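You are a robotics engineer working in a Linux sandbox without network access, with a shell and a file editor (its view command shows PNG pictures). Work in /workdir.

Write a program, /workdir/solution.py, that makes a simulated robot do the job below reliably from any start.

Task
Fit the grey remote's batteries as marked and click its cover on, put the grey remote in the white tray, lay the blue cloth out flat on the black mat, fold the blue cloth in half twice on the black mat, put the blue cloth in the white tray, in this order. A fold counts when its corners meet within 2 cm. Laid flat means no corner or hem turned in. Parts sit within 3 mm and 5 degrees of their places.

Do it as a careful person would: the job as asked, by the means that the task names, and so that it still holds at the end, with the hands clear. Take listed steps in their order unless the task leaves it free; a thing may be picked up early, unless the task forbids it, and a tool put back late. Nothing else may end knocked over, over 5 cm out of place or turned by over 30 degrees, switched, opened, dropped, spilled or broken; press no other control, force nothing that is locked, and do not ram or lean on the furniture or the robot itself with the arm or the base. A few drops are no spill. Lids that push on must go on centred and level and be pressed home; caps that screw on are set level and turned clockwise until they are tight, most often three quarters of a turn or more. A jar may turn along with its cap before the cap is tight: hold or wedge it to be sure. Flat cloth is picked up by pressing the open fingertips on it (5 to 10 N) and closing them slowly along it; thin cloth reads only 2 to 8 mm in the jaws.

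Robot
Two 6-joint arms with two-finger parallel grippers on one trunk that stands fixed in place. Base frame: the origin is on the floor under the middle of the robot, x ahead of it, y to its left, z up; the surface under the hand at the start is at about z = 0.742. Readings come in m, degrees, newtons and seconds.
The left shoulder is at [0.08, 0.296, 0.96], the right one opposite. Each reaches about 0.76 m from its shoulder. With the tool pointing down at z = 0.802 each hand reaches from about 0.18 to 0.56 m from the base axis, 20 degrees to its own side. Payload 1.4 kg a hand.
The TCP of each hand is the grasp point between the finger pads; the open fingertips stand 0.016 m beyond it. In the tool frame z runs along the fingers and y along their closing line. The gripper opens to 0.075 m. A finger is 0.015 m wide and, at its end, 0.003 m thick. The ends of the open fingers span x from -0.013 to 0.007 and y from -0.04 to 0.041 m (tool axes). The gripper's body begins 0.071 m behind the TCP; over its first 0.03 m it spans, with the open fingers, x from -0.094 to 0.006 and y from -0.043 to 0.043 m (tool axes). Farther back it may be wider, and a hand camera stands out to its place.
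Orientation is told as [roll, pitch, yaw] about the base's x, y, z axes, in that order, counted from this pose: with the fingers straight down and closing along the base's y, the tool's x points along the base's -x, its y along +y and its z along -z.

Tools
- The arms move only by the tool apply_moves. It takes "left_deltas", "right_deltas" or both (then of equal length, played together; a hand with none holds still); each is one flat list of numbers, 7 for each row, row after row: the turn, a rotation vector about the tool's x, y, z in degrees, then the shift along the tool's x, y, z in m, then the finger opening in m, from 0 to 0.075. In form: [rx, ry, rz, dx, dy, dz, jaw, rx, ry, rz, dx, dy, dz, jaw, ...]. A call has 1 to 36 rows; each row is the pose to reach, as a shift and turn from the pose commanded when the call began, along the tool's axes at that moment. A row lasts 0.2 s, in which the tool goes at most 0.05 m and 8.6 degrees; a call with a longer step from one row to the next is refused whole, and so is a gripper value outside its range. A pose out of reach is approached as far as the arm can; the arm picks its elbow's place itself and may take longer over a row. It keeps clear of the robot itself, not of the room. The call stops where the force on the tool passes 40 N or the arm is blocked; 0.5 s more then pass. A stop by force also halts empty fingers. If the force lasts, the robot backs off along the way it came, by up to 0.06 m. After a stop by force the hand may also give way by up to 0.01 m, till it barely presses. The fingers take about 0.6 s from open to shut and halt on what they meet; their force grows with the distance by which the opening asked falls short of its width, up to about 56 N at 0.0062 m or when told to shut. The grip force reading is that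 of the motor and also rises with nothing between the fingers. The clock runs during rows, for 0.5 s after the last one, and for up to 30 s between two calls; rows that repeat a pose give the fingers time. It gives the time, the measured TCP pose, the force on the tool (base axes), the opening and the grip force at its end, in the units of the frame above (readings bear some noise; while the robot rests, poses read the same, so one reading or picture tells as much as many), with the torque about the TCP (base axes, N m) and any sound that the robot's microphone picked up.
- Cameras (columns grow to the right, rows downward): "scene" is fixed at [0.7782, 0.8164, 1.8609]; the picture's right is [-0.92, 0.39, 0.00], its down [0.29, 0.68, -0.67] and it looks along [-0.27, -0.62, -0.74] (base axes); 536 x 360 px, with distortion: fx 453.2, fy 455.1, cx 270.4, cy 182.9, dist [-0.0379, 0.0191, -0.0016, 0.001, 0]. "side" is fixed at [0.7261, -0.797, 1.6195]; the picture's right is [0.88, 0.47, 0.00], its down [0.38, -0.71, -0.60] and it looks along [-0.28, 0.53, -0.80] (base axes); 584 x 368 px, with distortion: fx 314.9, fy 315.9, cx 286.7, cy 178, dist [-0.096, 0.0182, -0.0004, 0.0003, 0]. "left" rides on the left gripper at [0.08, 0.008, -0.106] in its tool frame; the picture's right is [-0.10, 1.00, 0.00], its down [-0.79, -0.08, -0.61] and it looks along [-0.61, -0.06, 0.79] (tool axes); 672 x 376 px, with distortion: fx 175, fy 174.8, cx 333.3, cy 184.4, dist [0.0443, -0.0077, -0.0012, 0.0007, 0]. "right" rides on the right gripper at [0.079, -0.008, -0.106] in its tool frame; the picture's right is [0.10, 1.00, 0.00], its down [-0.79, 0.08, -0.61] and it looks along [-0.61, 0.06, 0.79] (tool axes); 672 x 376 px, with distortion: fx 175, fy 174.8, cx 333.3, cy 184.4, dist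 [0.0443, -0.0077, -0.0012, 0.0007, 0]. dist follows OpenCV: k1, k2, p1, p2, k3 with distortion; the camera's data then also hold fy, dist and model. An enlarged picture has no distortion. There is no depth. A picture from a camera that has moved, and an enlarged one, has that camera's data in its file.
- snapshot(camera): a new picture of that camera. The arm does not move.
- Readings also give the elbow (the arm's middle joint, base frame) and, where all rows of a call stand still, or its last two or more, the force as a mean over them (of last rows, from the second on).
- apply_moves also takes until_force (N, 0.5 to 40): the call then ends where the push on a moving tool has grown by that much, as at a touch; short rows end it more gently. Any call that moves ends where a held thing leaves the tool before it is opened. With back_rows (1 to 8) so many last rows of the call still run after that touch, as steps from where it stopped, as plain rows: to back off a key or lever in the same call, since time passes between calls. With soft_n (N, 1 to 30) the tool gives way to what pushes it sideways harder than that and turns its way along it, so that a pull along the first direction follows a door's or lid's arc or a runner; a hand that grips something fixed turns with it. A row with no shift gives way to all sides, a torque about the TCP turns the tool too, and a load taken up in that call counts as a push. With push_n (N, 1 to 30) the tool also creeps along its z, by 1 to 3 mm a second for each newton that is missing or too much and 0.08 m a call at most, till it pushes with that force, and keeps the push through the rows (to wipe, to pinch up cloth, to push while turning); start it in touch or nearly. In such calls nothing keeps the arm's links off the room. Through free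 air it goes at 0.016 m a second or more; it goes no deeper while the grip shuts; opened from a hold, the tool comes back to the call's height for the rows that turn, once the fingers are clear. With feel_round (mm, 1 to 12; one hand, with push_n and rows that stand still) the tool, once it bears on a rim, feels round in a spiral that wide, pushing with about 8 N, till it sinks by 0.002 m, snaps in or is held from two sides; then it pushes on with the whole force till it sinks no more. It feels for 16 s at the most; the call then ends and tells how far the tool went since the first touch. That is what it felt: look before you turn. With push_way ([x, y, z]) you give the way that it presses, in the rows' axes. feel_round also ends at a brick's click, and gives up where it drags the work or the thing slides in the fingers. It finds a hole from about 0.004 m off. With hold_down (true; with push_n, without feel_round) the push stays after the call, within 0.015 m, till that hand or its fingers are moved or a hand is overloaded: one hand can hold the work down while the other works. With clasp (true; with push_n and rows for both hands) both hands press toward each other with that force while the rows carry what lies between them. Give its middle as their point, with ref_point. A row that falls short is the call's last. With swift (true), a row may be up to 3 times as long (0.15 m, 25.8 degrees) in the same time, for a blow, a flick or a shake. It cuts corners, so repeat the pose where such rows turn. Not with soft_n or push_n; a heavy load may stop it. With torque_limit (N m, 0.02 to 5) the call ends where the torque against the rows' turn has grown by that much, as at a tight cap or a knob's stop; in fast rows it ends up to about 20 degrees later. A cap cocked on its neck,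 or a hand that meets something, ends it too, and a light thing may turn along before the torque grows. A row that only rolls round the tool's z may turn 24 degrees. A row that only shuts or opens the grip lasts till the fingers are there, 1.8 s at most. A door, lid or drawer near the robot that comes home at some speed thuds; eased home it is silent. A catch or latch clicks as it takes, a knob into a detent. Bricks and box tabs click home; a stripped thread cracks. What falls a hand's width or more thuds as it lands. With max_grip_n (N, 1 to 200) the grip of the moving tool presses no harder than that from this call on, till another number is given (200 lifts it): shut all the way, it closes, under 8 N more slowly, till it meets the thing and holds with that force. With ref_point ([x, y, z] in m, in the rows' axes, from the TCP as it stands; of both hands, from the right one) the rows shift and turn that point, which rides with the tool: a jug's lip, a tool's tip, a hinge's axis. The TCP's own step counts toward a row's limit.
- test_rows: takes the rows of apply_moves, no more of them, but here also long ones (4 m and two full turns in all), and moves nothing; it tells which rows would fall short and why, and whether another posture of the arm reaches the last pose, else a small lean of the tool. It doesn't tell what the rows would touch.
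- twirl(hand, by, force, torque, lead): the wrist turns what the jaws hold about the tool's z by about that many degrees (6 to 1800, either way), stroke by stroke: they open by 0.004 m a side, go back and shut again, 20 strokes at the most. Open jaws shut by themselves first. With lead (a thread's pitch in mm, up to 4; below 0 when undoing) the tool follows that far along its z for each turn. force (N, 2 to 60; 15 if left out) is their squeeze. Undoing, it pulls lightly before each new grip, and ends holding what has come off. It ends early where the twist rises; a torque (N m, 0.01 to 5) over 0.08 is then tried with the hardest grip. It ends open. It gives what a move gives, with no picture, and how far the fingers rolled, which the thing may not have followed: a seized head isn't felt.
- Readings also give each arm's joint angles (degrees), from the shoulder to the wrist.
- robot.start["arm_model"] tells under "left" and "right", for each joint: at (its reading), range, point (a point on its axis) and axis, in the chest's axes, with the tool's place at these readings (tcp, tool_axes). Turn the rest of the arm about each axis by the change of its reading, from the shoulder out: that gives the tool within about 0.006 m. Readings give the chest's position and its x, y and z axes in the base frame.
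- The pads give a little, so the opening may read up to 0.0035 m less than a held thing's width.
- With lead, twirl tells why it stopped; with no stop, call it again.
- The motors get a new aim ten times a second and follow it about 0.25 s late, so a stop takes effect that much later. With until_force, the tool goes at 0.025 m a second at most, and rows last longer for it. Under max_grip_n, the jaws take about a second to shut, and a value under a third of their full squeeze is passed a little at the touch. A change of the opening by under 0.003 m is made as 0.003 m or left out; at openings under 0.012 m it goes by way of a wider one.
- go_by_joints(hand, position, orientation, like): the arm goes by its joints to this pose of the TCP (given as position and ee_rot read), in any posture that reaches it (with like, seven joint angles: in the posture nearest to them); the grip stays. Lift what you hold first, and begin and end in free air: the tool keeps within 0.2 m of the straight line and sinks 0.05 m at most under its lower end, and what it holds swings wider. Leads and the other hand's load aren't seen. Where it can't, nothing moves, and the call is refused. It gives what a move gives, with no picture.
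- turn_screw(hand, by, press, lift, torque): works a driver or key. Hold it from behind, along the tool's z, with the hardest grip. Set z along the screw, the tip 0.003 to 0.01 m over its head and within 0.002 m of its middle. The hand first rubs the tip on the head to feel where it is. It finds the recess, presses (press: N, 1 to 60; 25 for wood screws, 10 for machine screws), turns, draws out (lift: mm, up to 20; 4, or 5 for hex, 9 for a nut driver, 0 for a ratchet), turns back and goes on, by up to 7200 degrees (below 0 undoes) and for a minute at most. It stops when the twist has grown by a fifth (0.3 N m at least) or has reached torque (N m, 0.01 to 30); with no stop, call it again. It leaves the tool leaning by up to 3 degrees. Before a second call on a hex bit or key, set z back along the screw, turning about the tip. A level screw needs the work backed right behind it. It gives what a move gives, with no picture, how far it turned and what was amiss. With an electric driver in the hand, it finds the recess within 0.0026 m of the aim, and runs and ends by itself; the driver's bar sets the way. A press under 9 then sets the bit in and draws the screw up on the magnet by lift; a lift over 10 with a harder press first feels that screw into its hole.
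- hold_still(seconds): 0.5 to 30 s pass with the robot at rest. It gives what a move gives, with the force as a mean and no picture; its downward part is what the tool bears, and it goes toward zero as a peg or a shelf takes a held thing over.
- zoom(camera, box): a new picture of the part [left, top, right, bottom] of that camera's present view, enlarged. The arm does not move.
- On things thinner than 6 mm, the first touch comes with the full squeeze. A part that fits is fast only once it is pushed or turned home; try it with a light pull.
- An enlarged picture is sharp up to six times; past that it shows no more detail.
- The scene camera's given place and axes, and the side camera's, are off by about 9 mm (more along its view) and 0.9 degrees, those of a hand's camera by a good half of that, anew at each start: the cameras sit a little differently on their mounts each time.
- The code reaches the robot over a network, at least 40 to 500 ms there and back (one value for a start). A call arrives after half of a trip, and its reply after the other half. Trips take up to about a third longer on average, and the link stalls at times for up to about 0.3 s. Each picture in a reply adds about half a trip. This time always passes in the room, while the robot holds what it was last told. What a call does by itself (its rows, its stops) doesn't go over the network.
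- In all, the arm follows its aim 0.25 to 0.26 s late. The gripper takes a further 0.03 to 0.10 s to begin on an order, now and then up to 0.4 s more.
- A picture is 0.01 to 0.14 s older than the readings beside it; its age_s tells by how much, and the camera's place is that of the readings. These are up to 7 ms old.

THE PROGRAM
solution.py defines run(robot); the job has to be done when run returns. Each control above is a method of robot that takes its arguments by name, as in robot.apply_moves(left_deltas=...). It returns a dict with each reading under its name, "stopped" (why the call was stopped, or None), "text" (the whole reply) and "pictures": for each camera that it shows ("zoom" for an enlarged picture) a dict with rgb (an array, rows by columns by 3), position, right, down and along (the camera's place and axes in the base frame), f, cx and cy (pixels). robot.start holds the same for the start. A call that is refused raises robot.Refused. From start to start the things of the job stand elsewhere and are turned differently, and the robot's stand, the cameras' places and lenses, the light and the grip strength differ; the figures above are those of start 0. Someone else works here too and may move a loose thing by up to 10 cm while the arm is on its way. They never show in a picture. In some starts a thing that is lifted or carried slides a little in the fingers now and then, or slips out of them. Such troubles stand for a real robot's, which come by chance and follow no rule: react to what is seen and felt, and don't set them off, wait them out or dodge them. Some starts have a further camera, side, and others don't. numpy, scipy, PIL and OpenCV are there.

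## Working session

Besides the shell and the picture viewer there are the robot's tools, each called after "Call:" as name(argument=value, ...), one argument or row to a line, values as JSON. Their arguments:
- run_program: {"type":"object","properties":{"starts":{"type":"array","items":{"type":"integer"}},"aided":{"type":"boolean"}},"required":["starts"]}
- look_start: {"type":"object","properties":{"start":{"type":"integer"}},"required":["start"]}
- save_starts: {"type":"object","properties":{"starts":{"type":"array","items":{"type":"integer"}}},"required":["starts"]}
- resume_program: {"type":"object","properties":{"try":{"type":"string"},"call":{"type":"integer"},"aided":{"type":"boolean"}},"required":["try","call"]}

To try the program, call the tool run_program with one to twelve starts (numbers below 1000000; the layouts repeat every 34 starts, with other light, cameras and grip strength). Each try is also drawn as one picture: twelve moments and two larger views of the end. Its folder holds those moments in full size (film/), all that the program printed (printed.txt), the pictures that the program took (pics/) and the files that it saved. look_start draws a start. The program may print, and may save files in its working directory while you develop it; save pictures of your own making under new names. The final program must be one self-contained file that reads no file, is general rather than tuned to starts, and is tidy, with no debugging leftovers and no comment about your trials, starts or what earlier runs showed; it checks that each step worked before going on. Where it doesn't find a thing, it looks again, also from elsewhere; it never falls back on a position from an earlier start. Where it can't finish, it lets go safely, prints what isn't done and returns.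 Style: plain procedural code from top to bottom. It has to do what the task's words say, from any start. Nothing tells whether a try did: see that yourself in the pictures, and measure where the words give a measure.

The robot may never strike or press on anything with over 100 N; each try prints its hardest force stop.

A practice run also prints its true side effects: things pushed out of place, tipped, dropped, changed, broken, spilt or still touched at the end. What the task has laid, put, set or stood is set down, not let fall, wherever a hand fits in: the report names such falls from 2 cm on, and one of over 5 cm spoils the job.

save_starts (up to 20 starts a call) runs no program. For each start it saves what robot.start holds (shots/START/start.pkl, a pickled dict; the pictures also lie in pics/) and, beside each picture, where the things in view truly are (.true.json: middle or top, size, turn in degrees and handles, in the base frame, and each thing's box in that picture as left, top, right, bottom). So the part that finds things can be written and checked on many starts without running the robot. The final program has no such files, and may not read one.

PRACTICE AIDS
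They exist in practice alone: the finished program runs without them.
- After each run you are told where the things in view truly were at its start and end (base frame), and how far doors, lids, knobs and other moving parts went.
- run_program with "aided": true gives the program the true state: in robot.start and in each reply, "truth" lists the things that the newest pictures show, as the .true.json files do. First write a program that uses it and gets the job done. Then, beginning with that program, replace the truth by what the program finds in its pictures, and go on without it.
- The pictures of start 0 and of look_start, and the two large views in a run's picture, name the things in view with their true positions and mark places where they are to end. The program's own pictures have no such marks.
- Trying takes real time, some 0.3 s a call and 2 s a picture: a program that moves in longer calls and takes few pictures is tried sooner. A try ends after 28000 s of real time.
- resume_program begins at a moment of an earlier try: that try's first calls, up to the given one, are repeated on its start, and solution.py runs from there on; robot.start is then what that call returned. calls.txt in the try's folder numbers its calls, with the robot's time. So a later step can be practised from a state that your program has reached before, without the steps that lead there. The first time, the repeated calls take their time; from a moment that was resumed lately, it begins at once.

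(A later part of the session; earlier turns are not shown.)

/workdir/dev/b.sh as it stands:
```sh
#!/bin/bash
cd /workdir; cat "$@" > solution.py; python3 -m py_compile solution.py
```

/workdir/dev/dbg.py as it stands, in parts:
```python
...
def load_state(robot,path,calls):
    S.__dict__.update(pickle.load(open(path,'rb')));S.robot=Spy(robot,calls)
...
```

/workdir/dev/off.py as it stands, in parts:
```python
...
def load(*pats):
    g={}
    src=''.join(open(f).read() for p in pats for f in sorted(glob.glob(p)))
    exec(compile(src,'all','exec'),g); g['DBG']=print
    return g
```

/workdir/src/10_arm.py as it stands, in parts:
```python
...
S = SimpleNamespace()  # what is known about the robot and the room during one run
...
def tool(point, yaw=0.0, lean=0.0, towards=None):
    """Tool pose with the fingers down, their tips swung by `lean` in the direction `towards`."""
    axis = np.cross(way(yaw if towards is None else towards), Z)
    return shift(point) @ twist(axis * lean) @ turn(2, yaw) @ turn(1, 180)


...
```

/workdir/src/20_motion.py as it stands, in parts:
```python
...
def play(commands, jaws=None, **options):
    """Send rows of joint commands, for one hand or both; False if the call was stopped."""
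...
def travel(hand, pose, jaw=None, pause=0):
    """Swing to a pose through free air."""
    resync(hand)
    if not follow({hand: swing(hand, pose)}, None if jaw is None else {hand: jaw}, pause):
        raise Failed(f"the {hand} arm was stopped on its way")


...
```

```bash
cd /workdir; cat src/30_camera.py
```

```text
# ---------------------------------------------------------------- cameras

def lens_of(picture):
    matrix = np.array([[picture["f"], 0, picture["cx"]], [0, picture.get("fy") or picture["f"], picture["cy"]], [0, 0, 1]])
    distortion = np.zeros(5) if picture.get("dist") is None else np.array(picture["dist"], float)
    return SimpleNamespace(matrix=matrix, distortion=distortion, size=np.array(picture["rgb"].shape[1::-1]))


def given_pose(picture):
    u, _, v = np.linalg.svd(np.column_stack([picture["right"], picture["down"], picture["along"]]))
    pose = shift(picture["position"])
    pose[:3, :3] = u @ v
    return pose


def mount(hand, errors=None):
    """The camera's true pose in the tool frame."""
    errors = S.errors[hand] if errors is None else errors
    return shift(errors[12:15] / 1000) @ twist(errors[15:18]) @ S.mount[hand]


def camera(name):
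    """A view without a picture: where a camera now stands, and its lens."""
    pose = now(name) @ mount(name) if name in HANDS else S.fixed[name]
    return SimpleNamespace(name=name, pose=pose, lens=S.lens[name])


def view_of(name, picture):
    if name in HANDS:
        note_joints(name, given_pose(picture) @ inv(S.mount[name]))
    view = camera(name)
    view.rgb, view.lens = picture["rgb"], lens_of(picture)
    view.arms = {hand: (S.link[hand].copy(), gap(hand)) for hand in HANDS}
    return view


def look(name):
    return view_of(name, S.robot.snapshot(camera=name)["pictures"][name])


def look_closely(name, points):
    """An enlarged picture that holds the given points, as far as the camera sees them."""
    view = camera(name)
    pixels = project(view, points)
    pixels = np.clip(pixels[np.isfinite(pixels[:, 0])], 0, view.lens.size)
    if not len(pixels):
        return look(name)
    low, high = pixels.min(0), pixels.max(0)
    half = view.lens.size / 2 * np.clip(((high - low + 2) / view.lens.size).max(), 1 / 6, 1)
    if half[0] > view.lens.size[0] / 2.4:
        return look(name)
    middle = np.clip((low + high) / 2, half, view.lens.size - half)
    box = [int(round(v)) for v in (*(middle - half), *(middle + half))]
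    return view_of(name, S.robot.zoom(camera=name, box=box)["pictures"]["zoom"])


def pixels_of(lens, local):
    """Pixels of points given in the camera's own axes; NaN far outside its field."""
    depth = np.where(local[..., 2] > 0.35 * np.linalg.norm(local, axis=-1), local[..., 2], np.nan)
    x, y = local[..., 0] / depth, local[..., 1] / depth
    k1, k2, p1, p2, k3 = lens.distortion
    r2 = x * x + y * y
    scale = 1 + r2 * (k1 + r2 * (k2 + r2 * k3))
    x, y = x * scale + 2 * p1 * x * y + p2 * (r2 + 2 * x * x), y * scale + p1 * (r2 + 2 * y * y) + 2 * p2 * x * y
    return np.stack([lens.matrix[0, 0] * x + lens.matrix[0, 2], lens.matrix[1, 1] * y + lens.matrix[1, 2]], -1)


def project(view, points):
    return pixels_of(view.lens, carry(inv(view.pose), points))


def rays(view, pixels):
    flat = cv2.undistortPoints(np.asarray(pixels, float).reshape(-1, 1, 2), view.lens.matrix, view.lens.distortion)[:, 0]
    return unit(np.column_stack([flat, np.ones(len(flat))]) @ view.pose[:3, :3].T)


def on_plane(view, pixels, z):
    along = rays(view, pixels)
    return place(view.pose) + along * ((z - view.pose[2, 3]) / along[:, 2:])


def sample(image, pixels):
    """Image values at pixels; NaN outside the picture."""
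    pixels = np.nan_to_num(pixels, nan=-9.0)
    return map_coordinates(image, [pixels[..., 1], pixels[..., 0]], order=1, cval=np.nan, output=np.float32)


def gripper_hulls(opening):
    """Convex pieces, in the tool frame, that enclose the fingers and the gripper's body."""
    fingers = [np.vstack([box_corners((-0.009, 0.008), (side * (opening / 2 - 0.001), side * (opening / 2 + 0.005)), [TIP + 0.001]),
                          box_corners((-0.075, 0.01), (side * (opening / 2 - 0.002), side * (opening / 2 + 0.04)), [-0.06])])
               for side in (-1, 1)]
    return fingers + [box_corners((-0.096, 0.008), (-0.05, 0.05), (-0.05, -0.2))]


def cover_up(mask, view, hull):
    """Mark the pixels that a convex body hides."""
    mixed = hull[:, None, None] + (hull[None, :, None] - hull[:, None, None]) * np.linspace(0, 0.5, 7)[:, None]
    pixels = project(view, mixed.reshape(-1, 3))
    pixels = pixels[np.isfinite(pixels[:, 0])]
    if len(pixels) > 2:
        cv2.fillConvexPoly(mask, cv2.convexHull(np.round(pixels).astype(np.int32)), 1)


def hidden_by_robot(view):
    """Mask of the pixels that the grippers, the arms and their platform may hide."""
    mask = np.zeros(view.rgb.shape[:2], np.uint8)
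    for hand, (q, opening) in view.arms.items():
        pose = true_pose(hand, q)
        hulls = [carry(pose, hull) for hull in gripper_hulls(opening)]
        if hand != view.name:
            ball = box_corners(*[(-0.035, 0.035)] * 3)
            joints = chain(hand, q)[1]
            hulls += [np.vstack([ball + a, ball + b]) for a, b in zip(joints[:4], joints[1:5])]
            hulls.append(carry(pose, box_corners((0, 0.1), (-0.02, 0.02), (-0.09, -0.14))))
        else:
            hulls += [carry(footing(hand, S.errors[hand]), box_corners((0.05, 0.167), (y, y + 0.11), PLATFORM[:, 2]))
                      for y in np.arange(-0.44, 0.4, 0.11)]
        for hull in hulls:
            cover_up(mask, view, hull)
    return mask > 0


def shades(view, blur=0.8):
    """Brightness and colour shares of a picture, NaN where the robot hides the room."""
    rgb = cv2.GaussianBlur(view.rgb.astype(np.float32), (0, 0), blur) / S.tint[view.name] + 2
    rgb[hidden_by_robot(view)] = np.nan
    red, green, blue = np.moveaxis(rgb / rgb.sum(2, keepdims=True), 2, 0)
    greenness = green - (red + blue) / 2
    return SimpleNamespace(light=rgb.mean(2), green=greenness, blue=blue - red - 0.35 * greenness, red=red - green,
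                           pale=rgb.min(2) / np.nanpercentile(rgb[::4, ::4, 1], 80))


def outline(size_x, size_y, count, margin=0.03):
    """Points along the edges of a centred rectangle, and the outward direction at each."""
    along = np.linspace(margin - 0.5, 0.5 - margin, count)
    points, outward = [], []
    for direction in (X, Y, -X, -Y):
        points.append((direction / 2 + np.outer(along, np.cross(Z, direction))) * [size_x, size_y, 0])
        outward.append(np.tile(direction, (count, 1)))
    return np.vstack(points), np.vstack(outward)


def find_edges(image, middle, normal, reach):
    """Where the image rises most steeply along each normal, within `reach` pixels, and by how much."""
    offsets = np.arange(-reach - 2, reach + 2.1, 0.5)
    profile = sample(image, middle[:, None] + offsets[:, None] * normal[:, None])
    slope = np.nan_to_num(profile[:, 4:] - profile[:, :-4])
    best = slope.argmax(1)
    near = np.abs(np.arange(slope.shape[1]) - best[:, None]) < 5
    weight = np.clip(slope - 0.6 * slope.max(1, keepdims=True), 0, None) * near
    offset = (weight * offsets[2:-2]).sum(1) / (weight.sum(1) + 1e-9)
    usable = (best > 0) & (best < slope.shape[1] - 1) & np.isfinite(profile).all(1)
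    return middle + offset[:, None] * normal, np.where(usable, slope.max(1), 0)


def edge_misses(view, pose, points, found, normal):
    return np.nan_to_num(((project(view, carry(pose, points)) - found) * normal).sum(1))


# ---------------------------------------------------------------- calibration on the mat

ERROR_MEAN = np.r_[0, 0, 0.2, -1, 0, 0, -4, 0, -0.5, 0, -0.85, 0, np.zeros(6)]
ERROR_SPREAD = np.r_[0.4, 0.4, 0.4, 2.2, 2.2, 2.2, 20, 20, 4, 0.3, 0.4, 1, 4, 4, 4, 0.3, 0.3, 0.3]
MAT_EDGE, MAT_OUT = outline(MAT_SIZE, MAT_SIZE, 60)
MAT_EDGE[:, 2] = TABLE_Z - MAT_Z  # the outline that shows is the mat's foot


def mat_contrast(view, green, pose, band=0.014):
    """How well a mat at `pose` shows as a colourless square within the green top."""
    outer = sample(green, project(view, carry(pose, MAT_EDGE + band * MAT_OUT)))
    inner = sample(green, project(view, carry(pose, MAT_EDGE - band * MAT_OUT)))
    return np.nansum(np.clip(outer, 0, 0.07) - np.clip(inner, 0, 0.07))


def mat_edges(view, seen, pose, reach):
    image = seen.green if reach > 4 else np.log(seen.light)
    middle = project(view, carry(pose, MAT_EDGE))
    along = unit(project(view, carry(pose, MAT_EDGE + 0.001 * np.cross(Z, MAT_OUT))) - middle)
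    normal = along[:, ::-1] * [-1, 1]
    found, strength = find_edges(image, middle, normal, reach)
    good = (strength > 0) & (sample(seen.green, found + 3 * normal) > 0.045) & (np.abs(sample(seen.green, found - 3 * normal)) < 0.035)
    return MAT_EDGE[good], found[good], normal[good]


def learn_tint(view):
    """The mat is grey, so its colour in a picture is the camera's colour cast."""
    pixels = project(view, carry(S.mat, MAT_EDGE * 0.9))
    colour = np.array([np.nanmedian(sample(view.rgb[..., k], pixels)) for k in range(3)], np.float32)
    S.tint[view.name] = colour / colour.mean()


def pose_from_mat(view, reaches=(10, 5, 2.5, 2.5)):
    """The camera pose at which the mat's edges fit the picture, and how firmly they fix it; None if they don't."""
    seen, step = shades(view), np.zeros(6)
    trial = SimpleNamespace(lens=view.lens, pose=view.pose)

    def misses(step):
        trial.pose = view.pose @ nudge(step)
        return np.r_[edge_misses(trial, S.mat, *edges), step / [50, 50, 50, 10, 10, 10]]

    for reach in reaches:
        trial.pose = view.pose @ nudge(step)
        edges = mat_edges(trial, seen, S.mat, reach)
        if len(edges[0]) < 50:
            return None
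        fit = least_squares(misses, step, loss="cauchy", f_scale=reach / 8)
        step = fit.x
    if np.median(np.abs(fit.fun)) > 0.3:
        return None
    spread = np.linalg.inv(fit.jac.T @ fit.jac) * 0.3 ** 2 + np.diag([0.3, 0.3, 0.3, 0.06, 0.06, 0.06]) ** 2
    return view.pose @ nudge(step), np.linalg.cholesky(np.linalg.inv(spread)).T


def find_mat(views):
    """Search the table for the mat in the fixed cameras' pictures, then correct their poses by it."""
    cell = 0.005
    xs, ys = np.arange(0, 1.0, cell), np.arange(-0.7, 0.7, cell)
    grid = np.stack([*np.meshgrid(xs, ys), np.full((len(ys), len(xs)), MAT_Z)], -1)
    green = sum(np.nan_to_num(np.clip(sample(shades(view).green, project(view, grid)), 0, 0.07) - 0.035) for view in views)
    best = (-np.inf, None)
    for yaw in range(-45, 45, 3):
        kernel = np.zeros((131, 131), np.float32)
        for size, value in ((MAT_SIZE + 0.05, 1), (MAT_SIZE, -1), (MAT_SIZE - 0.05, -0.15)):
            corners = cv2.boxPoints(((65, 65), (size / cell, size / cell), yaw))
            cv2.fillConvexPoly(kernel, np.round(corners).astype(np.int32), value)
        _, score, _, (i, j) = cv2.minMaxLoc(cv2.filter2D(green, -1, kernel, borderType=cv2.BORDER_CONSTANT))
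        if score > best[0]:
            best = (score, shift(xs[i], ys[j], MAT_Z) @ turn(2, yaw))
    S.mat = best[1]
    for reach in (10, 5):
        edges = [(view, mat_edges(view, shades(view), S.mat, reach)) for view in views]
        fit = least_squares(lambda v: np.concatenate([v / 99] + [edge_misses(view, S.mat @ nudge([*v[:2], 0, 0, 0, v[2]]), *found)
                                                               for view, found in edges]), np.zeros(3), loss="soft_l1", f_scale=3)
        S.mat = S.mat @ nudge([*fit.x[:2], 0, 0, 0, fit.x[2]])
    fits = {view.name: pose_from_mat(view) for view in views}
    for view in views:
        learn_tint(view)
    S.fixed.update({name: fit[0] for name, fit in fits.items() if fit})
    return any(fits.values())


def park(hand, jaw=None):
    travel(hand, tool([0.27, 0.42 * SIDE[hand], 1.0], 10 * SIDE[hand], 10), jaw)


def calibration_poses(hand):
    """Poses of very unlike attitudes, each placed so that the hand's camera sees much of the mat."""
    side, edge = SIDE[hand], carry(S.mat, MAT_EDGE[::4])
    towards = heading(place(S.mat) - SHOULDER[hand])
    spots = box_corners(np.arange(0.3, 0.56, 0.06), side * np.arange(-0.12, 0.25, 0.06), (0.89, 0.94, 1.0))

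    def edges_in_view(pose):
        trial = SimpleNamespace(lens=S.lens[hand], pose=pose @ mount(hand))
        pixels = project(trial, edge) / trial.lens.size
        inside = (np.abs(pixels - 0.5) < 0.47).all(1) & ((pixels[:, 1] < 0.42) | (np.abs(pixels[:, 0] - 0.5) > 0.24))
        return np.sqrt(inside.reshape(4, -1).sum(1)).sum()

    for twisted, lean, sideways in ((0, 10, 0), (-45, 20, 15), (-90, -15, -15), (-40, -25, 0),
                                    (0, -20, -25), (45, -15, 20), (90, 0, -10), (20, 25, 0)):
        attitude = turn(2, towards + side * twisted) @ turn(0, side * sideways) @ tool([0, 0, 0], 0, lean)
        poses = [pose for pose in (shift(spot) @ attitude for spot in spots) if room(hand, pose) > 6]
        if poses:
            yield max(poses, key=edges_in_view)


def calibrate(hand):
    """Fit the arm's joint offsets and its mount and camera errors to several views of the mat."""
    sightings = []

    def misses(errors):
        parts = [(errors - ERROR_MEAN) / ERROR_SPREAD]
        for q, pose, weight in sightings:
            off = inv(pose) @ true_pose(hand, q, errors) @ mount(hand, errors)
            parts.append(weight @ np.r_[place(off) * 1000, twist_of(off)])
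        return np.concatenate(parts)

    for pose in list(calibration_poses(hand)):
        travel(hand, pose, pause=3)
        view = look(hand)
        if not sightings:
            green, q, start = shades(view, 2).green, S.link[hand], view.pose
            guesses = [true_pose(hand, q + np.r_[0, 0, 0, offset]) @ mount(hand) for offset in box_corners(*[range(-6, 7, 2)] * 3)]
            view.pose = max(guesses, key=lambda guess: mat_contrast(SimpleNamespace(lens=view.lens, pose=guess), green, S.mat))
        fit = pose_from_mat(view)
        if fit:
            view.pose = fit[0]
            learn_tint(view)
            sightings.append((S.link[hand].copy(), *fit))
            S.errors[hand] = least_squares(misses, S.errors[hand], loss="soft_l1", f_scale=2, x_scale=ERROR_SPREAD, max_nfev=12).x
    DBG('calib', hand, len(sightings), np.round(S.errors[hand], 2), np.round(np.abs(misses(S.errors[hand])[18:]).reshape(-1, 6).max(1), 1))
    if len(sightings) < 3:
        raise Failed(f"the {hand} camera could not be calibrated on the mat")


def get_bearings():
    for hand in HANDS:
        resync(hand)
    follow({hand: swing(hand, tool([0.27, 0.42 * SIDE[hand], 1.0], 10 * SIDE[hand], 10)) for hand in HANDS}, pause=2)
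    if not find_mat([look(name) for name in S.fixed]):
        raise Failed("the black mat was not found")
    for hand in ("right", "left"):
        calibrate(hand)
        park(hand)
```

```bash
cd /workdir; cat src/40_parts.py src/50_remote.py; cat dev/e9.py
```

```text
# ---------------------------------------------------------------- fitting the rigid things to pictures

def shades_of(view):
    if not hasattr(view, "shades"):
        view.shades = shades(view)
    return view.shades


def patch(xs, ys, z):
    """A level rectangle, given in mm, that is paler than what lies around it."""
    corners = box_corners(xs, ys, [z])[[0, 1, 3, 2]] / 1000
    return SimpleNamespace(shade="pale", outline=lambda eye: corners)


def red_sleeve(eye):
    """The outline of a battery's red part, as seen from a point given in the battery's own axes."""
    half = np.arccos(min(RADIUS / np.hypot(*eye[1:]), 1))
    front = np.arctan2(eye[2], eye[1]) + np.linspace(-half, half, 15)
    back = front[-1] + np.linspace(0, 2 * np.pi - 2 * half, 15) if eye[0] < SLEEVE[0] else front[::-1]
    return np.array([(x, RADIUS * np.cos(a), RADIUS * np.sin(a)) for x, arc in zip(SLEEVE, (back, front)) for a in arc])


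def silhouette(view, pose, piece, spacing=5):
    """Points of a piece along its outline in a picture, their pixels and the inward normals."""
    corners = piece.outline(carry(inv(pose), place(view.pose)))
    corners = np.vstack([corners, corners[:1]])
    pixels = project(view, carry(pose, corners))
    if not np.isfinite(pixels).all():
        return np.zeros((0, 3)), np.zeros((0, 2)), np.zeros((0, 2))
    sides = np.diff(pixels, axis=0)
    length = np.r_[0, np.cumsum(np.linalg.norm(sides, axis=1))]
    stations = np.arange(spacing / 2, length[-1], spacing)
    points = np.column_stack([np.interp(stations, length, corners[:, k]) for k in range(3)])
    inward = np.sign(cv2.contourArea(pixels.astype(np.float32), True)) * np.array([-1, 1])
    return points, project(view, carry(pose, points)), unit(sides)[np.searchsorted(length, stations) - 1][:, ::-1] * inward


def piece_edges(view, pose, pieces, reach):
    """The edges found in a picture within `reach` metres of the pieces' outlines, and how many were looked for."""
    scale = view.lens.matrix[0, 0] / carry(inv(view.pose), place(pose))[2]
    rows, sought = [], 0
    for piece in pieces:
        points, middle, normal = silhouette(view, pose, piece)
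        image = getattr(shades_of(view), piece.shade)
        found, strength = find_edges(image, middle, normal, np.clip(np.round(reach * scale), 2, 40))
        rows.append(np.column_stack([points, found, normal, np.minimum(strength / 0.1, 1) / scale * 1000])[strength > 0.025])
        sought += np.isfinite(sample(image, middle)).sum()
    rows = np.vstack(rows)
    return (rows[:, :3], rows[:, 3:5], rows[:, 5:7]), rows[:, 7], sought


def fit_pose(views, pieces, pose, spread, reaches=(0.004, 0.002, 0.001, 0.0007)):
    """Refine a thing's pose on its edges. spread: how far it may be off, in mm and degrees along its own axes.

    Returns the pose and the share of the edges in view that agree with it."""
    step, spread = np.zeros(6), np.asarray(spread, float)

    def misses(step, reach):
        trial = pose @ nudge(step * spread)
        off = np.concatenate([edge_misses(view, trial, *edges) * weight for view, (edges, weight, _) in zip(views, sightings)])
        soft = 250 * reach
        return np.r_[np.sign(off) * np.sqrt(np.log1p((off / soft) ** 2)), step]

    for reach in reaches:
        sightings = [piece_edges(view, pose @ nudge(step * spread), pieces, reach) for view in views]
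        fit = least_squares(misses, step, args=(reach,), max_nfev=15)
        step = fit.x
    return pose @ nudge(step * spread), (np.abs(fit.fun[:-6]) < 0.9).sum() / max(sum(s[2] for s in sightings), 30)


# The remote and the cover have their origin under their middle, a battery in its middle with x toward plus.
BAY = 0.043  # the middle of the bay, along the remote
SLOT = 0.009  # each slot's distance from the remote's middle line
RADIUS, SLEEVE = 0.00715, (-0.025, 0.0105)  # a battery's radius, and where its red part begins and ends
LABEL = patch((-51.9, -8.8), (-11, 11), 22)
REMOTE = [LABEL, patch((12.5, 16.8), (-16.5, 16.5), 17.3), patch((69.2, 73.5), (-16.5, 16.5), 17.3),
          patch((17, 69), (-1.35, 1.35), 12), patch((12, 74), (17, 23.5), 10.7), patch((12, 74), (-17, -23.5), 10.7)]
COVER = [patch((-30.1, 30.1), (-23.6, 23.6), 11.4)]
BATTERY = [SimpleNamespace(shade="red", outline=red_sleeve)]


# ---------------------------------------------------------------- finding the things on the table

CELL = 0.002
TABLE = np.stack([*np.meshgrid(np.arange(0.12, 0.8, CELL), np.arange(-0.74, 0.7, CELL))], -1)


def overhead(views, z):
    """Maps of the table as from above, at the height z: where it looks grey, red or white. 0 where unknown."""
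    grid = np.dstack([TABLE, np.full(TABLE.shape[:2], z)])
    layers = []
    for view in views:
        seen, pixels = shades_of(view), project(view, grid)
        light, green, blue, red = (sample(getattr(seen, name), pixels) for name in ("light", "green", "blue", "red"))
        if (green > 0.05).sum() < 500:
            continue
        light /= np.median(light[green > 0.05])
        grey = np.minimum((0.045 - np.abs(green)) / 0.015, np.minimum((0.075 + blue) / 0.02, (light - 0.72) / 0.12))
        kinds = np.clip([grey, (red - 0.22) / 0.08, np.log(light) / 0.4 - 0.8], -1, 1)
        weight = (np.nan_to_num(blue, nan=1) < 0.075) * (2 if view.name in HANDS else 1)
        layers.append((np.nan_to_num(kinds) * weight, weight))
    return (sum(kinds for kinds, _ in layers) / (sum(weight for _, weight in layers) + 0.2)).astype(np.float32)


def stencil(boxes, yaw):
    """A kernel that adds up the means over boxes, each given as (x0, x1, half width, weight) in metres."""
    reach = max(np.hypot(max(-x0, x1), half) for x0, x1, half, _ in boxes) // CELL + 1
    steps = np.arange(-reach, reach + 1) * CELL
    x, y = np.moveaxis(np.stack(np.meshgrid(steps, steps), -1) @ turn(2, yaw)[:2, :2], 2, 0)
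    masks = [np.clip(np.minimum(np.minimum(x - x0, x1 - x), half - np.abs(y)) / CELL + 0.5, 0, 1) for x0, x1, half, _ in boxes]
    return sum(mask / mask.sum() * box[3] for mask, box in zip(masks, boxes)).astype(np.float32)


def best_match(parts, yaws, allowed, z):
    """The pose and score of the best fit of (map, boxes) pairs among the allowed cells."""
    rows, columns = np.nonzero(allowed)
    window = np.s_[max(rows.min() - 90, 0):rows.max() + 90, max(columns.min() - 90, 0):columns.max() + 90]
    best = (None, -np.inf)
    for yaw in yaws:
        scores = sum(cv2.filter2D(image[window], -1, stencil(boxes, yaw), borderType=cv2.BORDER_CONSTANT) for image, boxes in parts)
        _, score, _, (i, j) = cv2.minMaxLoc(scores, allowed[window].astype(np.uint8))
        if score > best[1]:
            best = (shift(*TABLE[window][j, i], z) @ turn(2, yaw), score)
    return best


def within(pose, half_x, half_y):
    """The table's cells inside a rectangle about a pose."""
    return (np.abs((TABLE - pose[:2, 3]) @ turn(2, yaw_of(pose))[:2, :2]) < [half_x, half_y]).all(2)


def spot_remote(views, allowed):
    grey, _, white = overhead(views, TABLE_Z + 0.02)
    parts = [(grey, [(-0.085, 0.085, 0.024, 1.6), (-0.093, 0.093, 0.033, -1.4)]),
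             (white, [(-0.052, -0.009, 0.011, 0.6), (-0.075, 0.075, 0.021, -0.6)])]
    return best_match(parts, range(0, 360, 5), allowed, TABLE_Z)


def spot_cover(views, allowed, remote):
    grey = np.where(within(remote, 0.088, 0.027), -1, overhead(views, TABLE_Z + 0.011)[0]).astype(np.float32)
    return best_match([(grey, [(-0.0305, 0.0305, 0.024, 1.4), (-0.039, 0.039, 0.032, -1.2)])], range(0, 180, 5), allowed, TABLE_Z)


def spot_battery(views, allowed):
    grey, red, _ = overhead(views, TABLE_Z + 0.008)
    parts = [(red, [(-0.025, 0.0105, 0.007, 0.85), (-0.031, 0.017, 0.012, -0.7)]), (grey, [(0.011, 0.024, 0.006, 0.04)])]
    return best_match(parts, range(0, 360, 10), allowed, TABLE_Z + 0.007)


# ---------------------------------------------------------------- picking and placing

# For each thing: the pieces that are fitted, the half size, how far a first guess may be off, the score from which it
# counts as found, the fingertips' height in its frame, its width in the jaws, their opening and their squeeze.
THINGS = {
    "remote": SimpleNamespace(pieces=REMOTE, half=(0.085, 0.024), spread=(4, 4, 3, 0.7, 0.7, 4), score=0.8,
                              tips=0.008, width=0.048, opening=0.064, squeeze=40),
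    "cover": SimpleNamespace(pieces=COVER, half=(0.031, 0.024), spread=(4, 4, 3, 1, 1, 4), score=0.62,
                             tips=0.0035, width=0.048, opening=0.06, squeeze=20),
    "battery": SimpleNamespace(pieces=BATTERY, half=(0.025, 0.008), spread=(4, 4, 4, 0.01, 8, 8), score=0.3,
                               tips=-0.0035, width=0.0143, opening=0.026, squeeze=25)}
CARRY = 0.036  # things are carried this high above the table


def vantage_poses():
    """Places from which the left camera sees the table, the strip along the robot's platform included."""
    return [tool([0.34, 0.38, 0.98], -80), tool([0.37, 0.1, 0.98], 65), tool([0.3, 0.2, 1.0], -10, 15),
            tool([0.4, 0.4, 1.0], 100, 5), tool([0.38, -0.02, 1.0], -60, 15)]


def table_cells(views):
    """The cells of the green top and of the mat, without the neighbouring tables."""
    grid = np.dstack([TABLE, np.full(TABLE.shape[:2], TABLE_Z)])
    green = sum(np.nan_to_num(sample(shades_of(view).green, project(view, grid))) > 0.06 for view in views) > 0
    green = cv2.morphologyEx(green.astype(np.uint8), cv2.MORPH_OPEN, np.ones((5, 5))) | within(S.mat, 0.22, 0.22)
    _, labels, stats, _ = cv2.connectedComponentsWithStats(green)
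    inside = carry(inv(S.mat), grid[labels == 1 + stats[1:, 4].argmax()])
    low, high = np.percentile(inside, 0.3, axis=0), np.percentile(inside, 99.7, axis=0)
    return within(S.mat @ shift((low + high) / 2), *(high - low)[:2] / 2)


def look_over():
    """Pictures of the whole working area from all cameras, as the arms stand."""
    area = box_corners((0.17, 0.7), (S.mat[1, 3] - 0.25, S.mat[1, 3] + 0.55), [TABLE_Z])
    return [look_closely(name, area) for name in S.fixed] + [look(hand) for hand in HANDS]


def spot(name, views):
    if name == "remote":
        return spot_remote(views, S.table)
    if name == "cover":
        return spot_cover(views, S.table, S.place["remote"])
    return spot_battery(views, S.table & ~within(S.place["remote"] @ shift(BAY, 0, 0), 0.026, 0.016))


def search(name):
    """Find a thing on the table, looking from more and more places."""
    for hand in HANDS:
        rise(hand, 0.86)
    park("right")
    views = []
    for pose in vantage_poses():
        travel("left", pose, pause=2)
        views = views + look_over()
        for trial in (views, views[-2:]):
            pose, score = spot(name, trial)
            DBG('search', name, np.round(place(pose), 3), round(yaw_of(pose)), round(score, 2))
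            if score > THINGS[name].score:
                S.place[name], S.views = pose, trial
                return pose
    raise Failed(f"the {name} was not found")


def frame_of(name, pose, margin=0.012):
    half_x, half_y = np.add(THINGS[name].half, margin)
    return carry(pose, box_corners((-half_x, half_x), (-half_y, half_y), (0, 0.015)))


def upright(pose, up):
    """A battery's pose rolled about its axis so that its z is nearest to `up`."""
    local = pose[:3, :3].T @ up
    return pose @ turn(0, np.degrees(np.arctan2(-local[1], local[2])))


def fit_thing(name, views, pose, reaches=(0.008, 0.005, 0.003, 0.0015, 0.001, 0.0007)):
    """The pose that fits the pictures best, of the guess and of the turns that it may be mistaken for."""
    thing, guesses = THINGS[name], [pose]
    if name == "battery":
        guesses.append(pose @ shift(sum(SLEEVE), 0, 0) @ turn(2, 180))
    fits = [fit_pose(views, thing.pieces, guess, thing.spread, reaches) for guess in guesses]
    DBG('  fit', name, [round(f[1], 2) for f in fits])
    return max(fits, key=lambda fit: fit[1])


def grasps(hand, name, pose, along=0.0):
    """The poses from which the hand can take a thing, the plainest first."""
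    thing, found = THINGS[name], []
    for flip, pitch, roll in box_corners((0, 180), range(-36, 37, 6), range(-24, 25, 8) if name == "battery" else [0]):
        lift = 0.006 * abs(np.sin(np.radians(pitch))) + 0.005 * abs(np.sin(np.radians(roll)))
        grasp = pose @ shift(along, 0, 0) @ turn(0, roll) @ shift(0, 0, thing.tips + lift) @ by_tips(tool([0, 0, 0], flip, pitch))
        q = joints_for(hand, grasp)
        if not np.isnan(q).any():
            found.append((abs(pitch) + 0.8 * abs(roll) + 0.03 * abs(q[5]) + 0.5 * max(40 - q[2], 0), grasp))
    found.sort(key=lambda entry: entry[0])
    return (grasp for _, grasp in found if all(reachable(hand, shift(0, 0, up) @ grasp) for up in (0, 0.025, 0.05)))


def first(options, complaint):
    for option in options:
        return option
    raise Failed(complaint)


def look_pose(hand, grasp, back, height):
    """A pose above a grasp from which the camera has a clear sight of the thing."""
    pose = shift(0, 0, height) @ grasp @ shift(back, 0, 0)
    pose = shift(max(0.2 - place(pose @ mount(hand))[0], 0), 0, 0) @ pose
    inward = unit(at_height(SHOULDER[hand] - place(pose), 0))
    options = (shift(k * inward) @ pose for k in (0, 0.015, -0.015, 0.03, -0.03, 0.05, -0.05))
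    return first((option for option in options if reachable(hand, option, 2)), f"the {hand} hand cannot look there")


def sight(hand, name, along=0.0):
    """Go over a thing and measure its pose closely, searching anew if it is no longer where it was seen."""
    for _ in range(3):
        pose = S.place.get(name)
        pose = search(name) if pose is None else pose
        grasp = first(grasps(hand, name, pose, along), f"the {hand} hand cannot take the {name}")
        rise(hand, 0.8)
        glide(hand, look_pose(hand, grasp, 0.03 if name == "remote" else 0, 0.055), THINGS[name].opening, pause=2)
        view = look_closely(hand, frame_of(name, pose))
        pose, share = fit_thing(name, [view], pose)
        keep_fit(view, [(pose, name)])
        if share > (0.4 if name == "remote" else 0.65):
            S.place[name] = pose
            return pose, view
        S.place[name] = None
    raise Failed(f"the {name} could not be made out closely")


def holds(hand, name):
    return THINGS[name].width - 0.005 < gap(hand) < THINGS[name].width + 0.003


def pick(hand, name, along=0.0):
    """Take a thing up and return its pose in the tool frame."""
    thing = THINGS[name]
    pose, _ = sight(hand, name, along)
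    grasp = first(grasps(hand, name, pose, along), f"the {hand} hand cannot take the {name}")
    glide(hand, shift(0, 0, 0.035) @ grasp)
    go(hand, shift(0, 0, 0.016) @ grasp, step=0.012)
    settle(hand, shift(0, 0, 0.016) @ grasp, 0.0015, 2)
    view = look_closely(hand, frame_of(name, pose))
    again, share = fit_pose([view], thing.pieces, pose, np.multiply(thing.spread, 0.4), (0.003, 0.0015, 0.001))
    keep_fit(view, [(again, name)]); DBG('  again', np.round(place(inv(pose) @ again) * 1000, 1), round(share, 2))
    if share < 0.3:
        S.place[name] = None
        raise Failed(f"the {name} has moved")
    go(hand, grasp, step=0.008)
    settle(hand, grasp, 0.0012, 2); show(hand, 'at grasp')
    if place(now(hand))[2] - grasp[2, 3] > 0.003:
        raise Failed(f"a finger landed on something beside the {name}")
    S.place[name] = None
    grip(hand, 0, 1, max_grip_n=thing.squeeze)
    held = inv(now(hand)) @ pose
    held[1, 3] = 0
    show(hand, 'gripped')
    if not (holds(hand, name) and go(hand, shift(0, 0, CARRY) @ aim(hand), step=0.012) and holds(hand, name)):
        raise Failed(f"the {name} did not come up in the fingers")
    return upright(held, -Z) if name == "battery" else held


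def let_go(hand, name, wider=0.01):
    grip(hand, THINGS[name].width + wider, 1)
    rise(hand, 0.8)
    resync(hand)


# ---------------------------------------------------------------- the remote

SEAT = 0.0127  # the height of a fitted battery's axis
LID = shift(BAY, 0, 0.0106)  # the fitted cover's place


def seat(slot, plus):
    """A battery's place in the slot (1 or -1), its plus end toward the remote's +x (1) or -x (-1)."""
    return shift(BAY, slot * SLOT, SEAT) @ turn(2, 90 - 90 * plus)


def without(view, name, pose):
    """The same view, with what a held thing hides left out."""
    mask = np.zeros(view.rgb.shape[:2], np.uint8)
    half_x, half_y = THINGS[name].half
    cover_up(mask, view, carry(pose, box_corners((-half_x, half_x), (-half_y, half_y), (-0.006, 0.006) if name == "battery" else (0, 0.012))))
    seen = SimpleNamespace(pale=np.where(cv2.dilate(mask, np.ones((5, 5))), np.nan, shades_of(view).pale))
    return SimpleNamespace(pose=view.pose, lens=view.lens, shades=seen)


def bring_over(hand, name, held, goal, heights):
    """Bring a held thing over its place on the remote, measuring both in the same picture at each height."""
    for k, height in enumerate(heights):
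        pose = S.place["remote"] @ shift(0, 0, height) @ goal @ inv(held)
        if k == 0:
            glide(hand, shift(0, 0, 0.006) @ pose)
        go(hand, pose, step=0.008)
        settle(hand, pose, 0.0007, 3)
        if not holds(hand, name):
            raise Failed(f"the {name} slipped out of the fingers")
        remote = S.place["remote"]
        points = np.vstack([frame_of(name, now(hand) @ held, 0.005), carry(remote, box_corners((0.008, 0.08), (-0.025, 0.025), [0.015]))])
        views = [look_closely(hand, points)]
        if name == "cover":
            views.append(look_closely(hand, carry(remote, box_corners((-0.06, 0.01), (-0.02, 0.02), [0.022]))))
        thing, share = fit_thing(name, views[:1], now(hand) @ held, (0.005, 0.003, 0.0015, 0.001, 0.0005))
        remote, agreed = fit_pose([without(view, name, thing) for view in views], REMOTE, remote, (2, 2, 1.5, 0.3, 0.3, 1.5), (0.003, 0.0015, 0.001, 0.0005))
        keep_fit(views[0], [(thing, name), (remote, 'remote')])
        DBG('  over', height, 'remote', np.round(place(inv(S.place['remote']) @ remote) * 1000, 1), round(agreed, 2), 'held', np.round(place(inv(now(hand)) @ thing) * 1000, 1), round(share, 2),
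            'off', np.round(place(inv(remote @ goal) @ thing) * 1000, 1), np.round(twist_of(inv(remote @ goal) @ thing), 1))
        if share < 0.5 or agreed < 0.3:
            raise Failed(f"the {name} or the remote is not where it should be")
        held, S.place["remote"] = inv(now(hand)) @ thing, remote
        held = upright(held, -Z) if name == "battery" else held
    return held


@guard
def run(robot):
    st=int(os.getcwd().split('start')[-1]);load_state(robot,'/workdir/runs/026_start%d/cal.pkl'%st,39); h='left';L=[]
    def rec(tag):
        L.append((tag,S.command[h].copy(),S.motor[h].copy(),S.goal[h].copy()))
        DBG(tag,'err',np.round((place(now(h))-place(aim(h)))*1000,1),'cmd-q',np.round(S.command[h]-S.motor[h],2),'q-goal',np.round(S.link[h]-S.goal[h],2))
    for p,yaw in(([.27,.23,.83],40),([.39,.28,.83],90),([.42,.05,.83],-120)):
        P=tool(p,yaw);travel(h,shift(0,0,.04)@P,pause=2);rec('arr')
        go(h,P,step=.012);rec('down40');rest(1);rec('rest')
        go(h,shift(0,0,-.016)@P,step=.008);rec('down16')
        go(h,shift(0,0,-.024)@P,step=.002);rec('down8 slow')
        for d in((.001,0),(.001,0),(-.001,0),(-.001,0),(0,.001),(0,.001),(0,-.001),(0,-.001)):
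            go(h,shift(*d,0)@aim(h),pause=2);rec(str(d))
```

```bash
cd /workdir; ls -d runs/032*; for r in runs/032*; do echo $r; cut -c12-200 $r/log.txt | head -42; done | head -90
```

```text
runs/032_start0
runs/032_start0
] arr err [-1.5  0.9 -4.3] cmd-q [ 0.33  0.11  0.74 -0.46  0.42  0.59] q-goal [-0.17  1.11  0.09 -0.15  0.01 -0.14]
] down40 err [-5.9  1.3 -2.7] cmd-q [ 0.28  0.54  0.59 -1.31  0.46  0.57] q-goal [-0.14  0.68  0.24  0.7   0.01 -0.14]
] rest err [-3.1  1.  -3.2] cmd-q [ 0.31  0.52  0.63 -0.62  0.42  0.57] q-goal [-0.14  0.7   0.24  0.01  0.01 -0.14]
] down16 err [-5.2  1.3 -3.2] cmd-q [ 0.29  0.58  0.44 -0.85  0.37  0.56] q-goal [-0.13  0.64  0.39  0.24  0.06 -0.11]
] down8 slow err [-5.2  1.2 -4.3] cmd-q [ 0.27  0.17  0.56 -0.77 -0.54  0.45] q-goal [-0.11  1.05  0.27  0.16  0.06 -0.  ]
] (0.001, 0) err [ 4.8 -0.3  2.9] cmd-q [ 0.25 -0.7  -0.86 -0.25 -0.35  0.44] q-goal [-0.09 -0.67 -0.22 -0.36 -0.04  0.03]
] (0.001, 0) err [-0.2  0.1 -1.5] cmd-q [ 0.31  0.78 -0.81  0.76 -0.47  0.38] q-goal [-0.07  0.44 -0.03 -0.15 -0.05  0.12]
] (-0.001, 0) err [-0.4  0.6  1. ] cmd-q [ 0.26 -1.08  0.78  0.42  0.41 -0.23] q-goal [-0.09 -0.29  0.05  0.19  0.02 -0.22]
] (-0.001, 0) err [-2.5  0.9 -2.1] cmd-q [ 0.27  0.79  0.62 -0.58  0.38  0.71] q-goal [-0.11  0.43  0.21 -0.03  0.04 -0.25]
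] (0, 0.001) err [ 3.5 -0.5  0.9] cmd-q [-0.22 -1.15 -0.94 -0.12  0.44  0.44] q-goal [ 0.06 -0.22 -0.14 -0.48  0.01 -0.01]
] (0, 0.001) err [-2.5 -0.2 -3.7] cmd-q [-0.31  0.36  0.67  0.86  0.3  -0.47] q-goal [ 0.15  0.86  0.16 -0.25  0.06  0.02]
] (0, -0.001) err [ 3.  -0.4  1.7] cmd-q [ 0.13 -1.04 -0.87  0.76  0.39  0.32] q-goal [ 0.03 -0.33 -0.21 -0.15  0.05  0.13]
] (0, -0.001) err [-4.2 -0.2 -1.8] cmd-q [-0.03  0.84  0.6   0.24  0.28  0.22] q-goal [0.19 0.38 0.23 0.37 0.06 0.23]
] arr err [0.9 0.  0.7] cmd-q [-0.22  1.17 -0.81  0.5   0.12  0.61] q-goal [ 0.06  0.05 -0.27  0.11  0.11 -0.16]
] down40 err [-4.1 -0.4 -3. ] cmd-q [-0.18  1.02  0.33 -0.75 -0.52  0.29] q-goal [0.03 0.2  0.5  0.14 0.11 0.16]
] rest err [-2.8 -0.3 -3.4] cmd-q [-0.22  0.93  0.39 -0.43 -0.5   0.25] q-goal [ 0.03  0.29  0.48 -0.18  0.08  0.21]
] down16 err [-3.1 -0.5 -2.8] cmd-q [-0.15  0.86  0.59 -0.77 -0.43 -0.5 ] q-goal [0.02 0.36 0.24 0.16 0.01 0.05]
] down8 slow err [-2.5 -0.5 -1.9] cmd-q [-0.17  1.17  0.37 -0.45 -0.39 -0.49] q-goal [ 0.02  0.05  0.46 -0.16 -0.03  0.06]
] (0.001, 0) err [-0.3 -0.2 -2. ] cmd-q [-0.17  0.89 -1.14  0.86 -0.38 -0.29] q-goal [ 0.    0.33  0.06 -0.25 -0.05 -0.12]
] (0.001, 0) err [1.7 0.1 0.7] cmd-q [-0.16 -1.41 -0.83  0.62  0.58  0.28] q-goal [-0.01  0.04 -0.25 -0.01 -0.07  0.17]
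] (-0.001, 0) err [-0.2  0.1 -0.4] cmd-q [-0.16 -1.45  0.84 -0.66  0.37 -0.63] q-goal [ 0.    0.08 -0.01  0.05  0.06  0.18]
] (-0.001, 0) err [-0.2 -0.  -1. ] cmd-q [-0.18 -1.61  0.93 -0.69  0.36 -0.57] q-goal [ 0.02  0.24 -0.1   0.08  0.05  0.12]
] (0, 0.001) err [-0.6 -0.9 -0.9] cmd-q [-0.31 -1.54  0.84 -0.69  0.36 -0.66] q-goal [ 0.15  0.17 -0.01  0.08  0.03  0.21]
] (0, 0.001) err [-1.6 -1.4 -0.7] cmd-q [-0.37 -1.27  0.49 -0.5   0.36 -0.63] q-goal [ 0.21 -0.1   0.36 -0.11  0.01  0.18]
] (0, -0.001) err [ 0.2 -0.2 -0. ] cmd-q [-0.16  1.18 -1.02  0.63  0.36 -0.25] q-goal [ 0.04  0.04 -0.06 -0.02 -0.   -0.19]
] (0, -0.001) err [-4.3  0.1 -1.5] cmd-q [ 0.27 -1.22  0.16  0.55  0.44  0.33] q-goal [-0.11 -0.15  0.67  0.06 -0.02  0.12]
] arr err [ 0.4 -0.6  0.1] cmd-q [ 0.16  1.33 -1.22  0.91 -0.32 -0.59] q-goal [ 0.   -0.11  0.14 -0.3  -0.07  0.14]
] down40 err [-1.7  1.6 -1.3] cmd-q [ 0.21  0.96  0.97 -1.19  0.52 -0.56] q-goal [-0.05  0.26 -0.14  0.58 -0.07  0.05]
] rest err [-0.5  0.7 -1.7] cmd-q [ 0.22  0.98  0.89 -0.72  0.54 -0.57] q-goal [-0.05  0.26 -0.06  0.11 -0.07  0.05]
] down16 err [-1.7  0.7 -1.4] cmd-q [ 0.09  1.02  0.84 -0.93  0.48 -0.49] q-goal [ 0.05  0.2  -0.01  0.32 -0.04  0.03]
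] down8 slow err [-1.   0.3 -0.2] cmd-q [ 0.22  1.42  0.42 -0.41  0.44 -0.38] q-goal [ 0.04 -0.2   0.41 -0.2  -0.04 -0.05]
] (0.001, 0) err [-1.1  0.6 -1.5] cmd-q [-0.19  1.18 -1.38  0.77  0.37 -0.34] q-goal [ 0.03  0.04  0.3  -0.16  0.   -0.02]
] (0.001, 0) err [-0.7 -0.4 -0.4] cmd-q [-0.31  1.37 -1.4   0.88  0.32 -0.47] q-goal [ 0.11 -0.13  0.32 -0.27  0.04  0.02]
] (-0.001, 0) err [ 0.4 -0.5 -0.1] cmd-q [-0.16  1.23 -1.02  0.71  0.42  0.55] q-goal [ 0.03  0.05 -0.05 -0.1   0.02 -0.06]
] (-0.001, 0) err [-1.7  1.8 -1.9] cmd-q [-0.18 -1.55  0.65  0.48  0.34  0.24] q-goal [-0.05  0.18  0.18  0.18  0.    0.21]
] (0, 0.001) err [-1.6  0.7 -1.9] cmd-q [-0.17 -1.65  0.87 -0.88  0.41 -0.55] q-goal [ 0.06  0.28 -0.04  0.27 -0.01  0.1 ]
] (0, 0.001) err [-1.2 -0.1 -2. ] cmd-q [-0.26 -1.73  0.98 -0.84  0.38 -0.4 ] q-goal [ 0.1   0.36 -0.15  0.23 -0.03 -0.05]
] (0, -0.001) err [ 0.1 -0.1 -1.6] cmd-q [-0.15 -1.6  -1.05 -0.46  0.42  0.39] q-goal [-0.01  0.23 -0.03 -0.15 -0.05  0.06]
] (0, -0.001) err [ 1.9 -0.7  0.7] cmd-q [ 0.26 -1.45 -0.74  0.66  0.54  0.39] q-goal [-0.1   0.08 -0.34 -0.05 -0.06 -0.04]
```

```bash
cd /workdir; cat > dev/e9.py <<'E'


@guard
def run(robot):
    st=int(os.getcwd().split('start')[-1]);load_state(robot,'/workdir/runs/026_start%d/cal.pkl'%st,39); h='left';L=[]
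    p,yaw={0:([.29,.23,.83],40),9:([.39,.28,.83],90),11:([.42,.05,.83],-120),20:([.33,.35,.83],90)}[st]
    P=tool(p,yaw);travel(h,P,pause=4)
    c0=S.command[h].copy();step=np.array([.04,.15,.12,.1,.08,.08])
    k=0
    for d,n in((1,22),(-1,36),(1,30)):
        for _ in range(n):
            k+=d;play({h:[c0+k*step]});L.append((S.command[h].copy(),S.motor[h].copy()))
    pickle.dump(L,open('stairs.pkl','wb'))
E
dev/b.sh src/[1-5]*.py dev/dbg.py dev/e9.py
```

```text
(no output)
```

Call:
resume_program(
  try="026_start0",
  call=39,
)

```text
start 0: the program ran to its end; ended at 165 s after 89 calls; force stops 0; side effects: none; picture: runs/033_start0/film.png
truly, at the start (base frame, m): grey remote middle [0.394, 0.238, 0.751], turned -89.0 degrees; red battery middle [0.274, 0.236, 0.747], turned -140.0 degrees; red battery middle [0.474, 0.276, 0.747], turned 5.0 degrees; battery cover middle [0.322, 0.209, 0.746], turned -93.0 degrees; white tray top [0.516, -0.465, 0.744], turned -70.0 degrees; blue cloth middle [0.645, 0.296, 0.763], its own corners [[0.549, 0.357, 0.741], [0.558, 0.257, 0.741], [0.701, 0.225, 0.746], [0.655, 0.39, 0.741]], 23% lying open; black mat top [0.486, -0.08, 0.742], turned -90.0 degrees; battery rest middle [0.319, 0.3, 0.745], turned -90.0 degrees
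truly, at the end (base frame, m): grey remote middle [0.394, 0.238, 0.751], turned -89.0 degrees; red battery middle [0.274, 0.236, 0.747], turned -140.0 degrees; red battery middle [0.474, 0.276, 0.747], turned 5.0 degrees; battery cover middle [0.322, 0.209, 0.746], turned -93.0 degrees; white tray top [0.516, -0.465, 0.744], turned -70.0 degrees; blue cloth middle [0.645, 0.296, 0.763], its own corners [[0.549, 0.357, 0.741], [0.558, 0.257, 0.741], [0.701, 0.225, 0.746], [0.655, 0.39, 0.741]], 23% lying open; black mat top [0.486, -0.08, 0.742], turned -90.0 degrees; battery rest middle [0.319, 0.3, 0.745], turned -90.0 degrees; white tray middle [0.516, -0.465, 0.752], turned -70.0 degrees; round lens middle [0.336, -0.755, 0.758], turned -90.0 degrees; round lens middle [0.386, -0.755, 0.758], turned -90.0 degrees
```

Call:
resume_program(
  try="026_start9",
  call=39,
)

```text
start 9: the program ran to its end; ended at 152 s after 89 calls; force stops 0; side effects: none; picture: runs/034_start9/film.png
truly, at the start (base frame, m): grey remote middle [0.404, 0.045, 0.753], turned 116.0 degrees; red battery middle [0.354, 0.203, 0.755], turned 95.0 degrees; red battery middle [0.46, 0.181, 0.747], turned -167.0 degrees; battery cover middle [0.297, 0.072, 0.746], turned -79.0 degrees; white tray top [0.504, -0.526, 0.744], turned -90.0 degrees; blue cloth middle [0.615, 0.141, 0.767], its own corners [[0.514, 0.179, 0.749], [0.556, 0.065, 0.741], [0.679, 0.111, 0.741], [0.604, 0.243, 0.741]], 21% lying open; black mat top [0.486, -0.18, 0.742], turned -90.0 degrees; battery rest middle [0.371, 0.237, 0.745], turned -84.0 degrees
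truly, at the end (base frame, m): grey remote middle [0.404, 0.045, 0.753], turned 116.0 degrees; red battery middle [0.354, 0.203, 0.755], turned 95.0 degrees; red battery middle [0.46, 0.181, 0.747], turned -167.0 degrees; battery cover middle [0.297, 0.072, 0.746], turned -79.0 degrees; white tray top [0.504, -0.526, 0.744], turned -90.0 degrees; blue cloth middle [0.615, 0.141, 0.767], its own corners [[0.514, 0.179, 0.749], [0.556, 0.065, 0.741], [0.679, 0.111, 0.741], [0.604, 0.243, 0.741]], 21% lying open; black mat top [0.486, -0.18, 0.742], turned -90.0 degrees; battery rest middle [0.371, 0.237, 0.745], turned -84.0 degrees; white tray middle [0.504, -0.526, 0.752], turned -90.0 degrees
```

```bash
cd /workdir; cat > /tmp/p.py <<'E'
import pickle,glob,numpy as np,cv2
fs=sorted(glob.glob('runs/03[34]*/stairs.pkl'));print(fs)
im=np.full((300*len(fs),6*260,3),255,np.uint8)
for r,f in enumerate(fs):
    L=np.array(pickle.load(open(f,'rb')))
    for j in range(6):
        c=L[:,0,j]-L[0,1,j];q=L[:,1,j]-L[0,1,j]
        lo,hi=min(c.min(),q.min()),max(c.max(),q.max())
        for arr,col in((c,(0,0,255)),(q,(255,0,0))):
            pts=np.column_stack([j*260+10+np.arange(len(arr))*2.7,r*300+285-(arr-lo)/(hi-lo)*270]).astype(np.int32)
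            cv2.polylines(im,[pts],False,col,1)
        cv2.putText(im,'J%d %.1f'%(j+1,hi-lo),(j*260+120,r*300+15),0,.5,(0,0,0))
    print(np.round((L[:,0]-L[:,1])[::4,1:4].T,2))
cv2.imwrite('view/a.png',im)
E
python3 /tmp/p.py
```

```text
['runs/033_start0/stairs.pkl', 'runs/034_start9/stairs.pkl']
[[ 0.42  0.76  0.81  0.85  0.71  1.13  0.49 -0.05 -0.67 -1.13 -0.99 -0.99
  -1.16 -0.65 -0.95 -0.55  0.01  0.62  1.17  0.8   1.22  0.8 ]
 [ 0.64  0.47  0.44  0.31  0.36  0.16 -0.04 -0.52 -0.41 -0.8  -0.68 -0.68
  -0.53 -0.56 -0.69 -0.2   0.31  0.46  0.26  0.7   0.15  0.5 ]
 [-0.2   0.25  0.52  0.65  0.5   0.6   0.01 -0.23 -0.57 -0.56 -0.45 -0.35
  -0.59 -0.71 -0.69 -0.42 -0.08  0.42  0.49  0.35  0.54  0.29]]
[[ 0.96  0.9   0.93  1.1   0.83  1.24  0.48 -0.06 -0.59 -1.18 -1.3  -1.16
  -1.33 -1.24 -1.25 -0.59 -0.03  0.57  0.89  0.94  1.03  0.97]
 [ 0.57  0.39  0.41  0.09  0.16  0.16  0.04 -0.42 -0.68 -0.85 -0.72 -0.65
  -0.63 -0.67 -0.79 -0.48  0.01  0.35  0.46  0.23  0.17 -0.01]
 [-0.41  0.    0.38  0.63  0.83  0.81  0.15 -0.23 -0.33 -0.34 -0.35 -0.35
  -0.59 -0.45 -0.32  0.03  0.37  0.62  0.58  0.56  0.83  0.75]]
```

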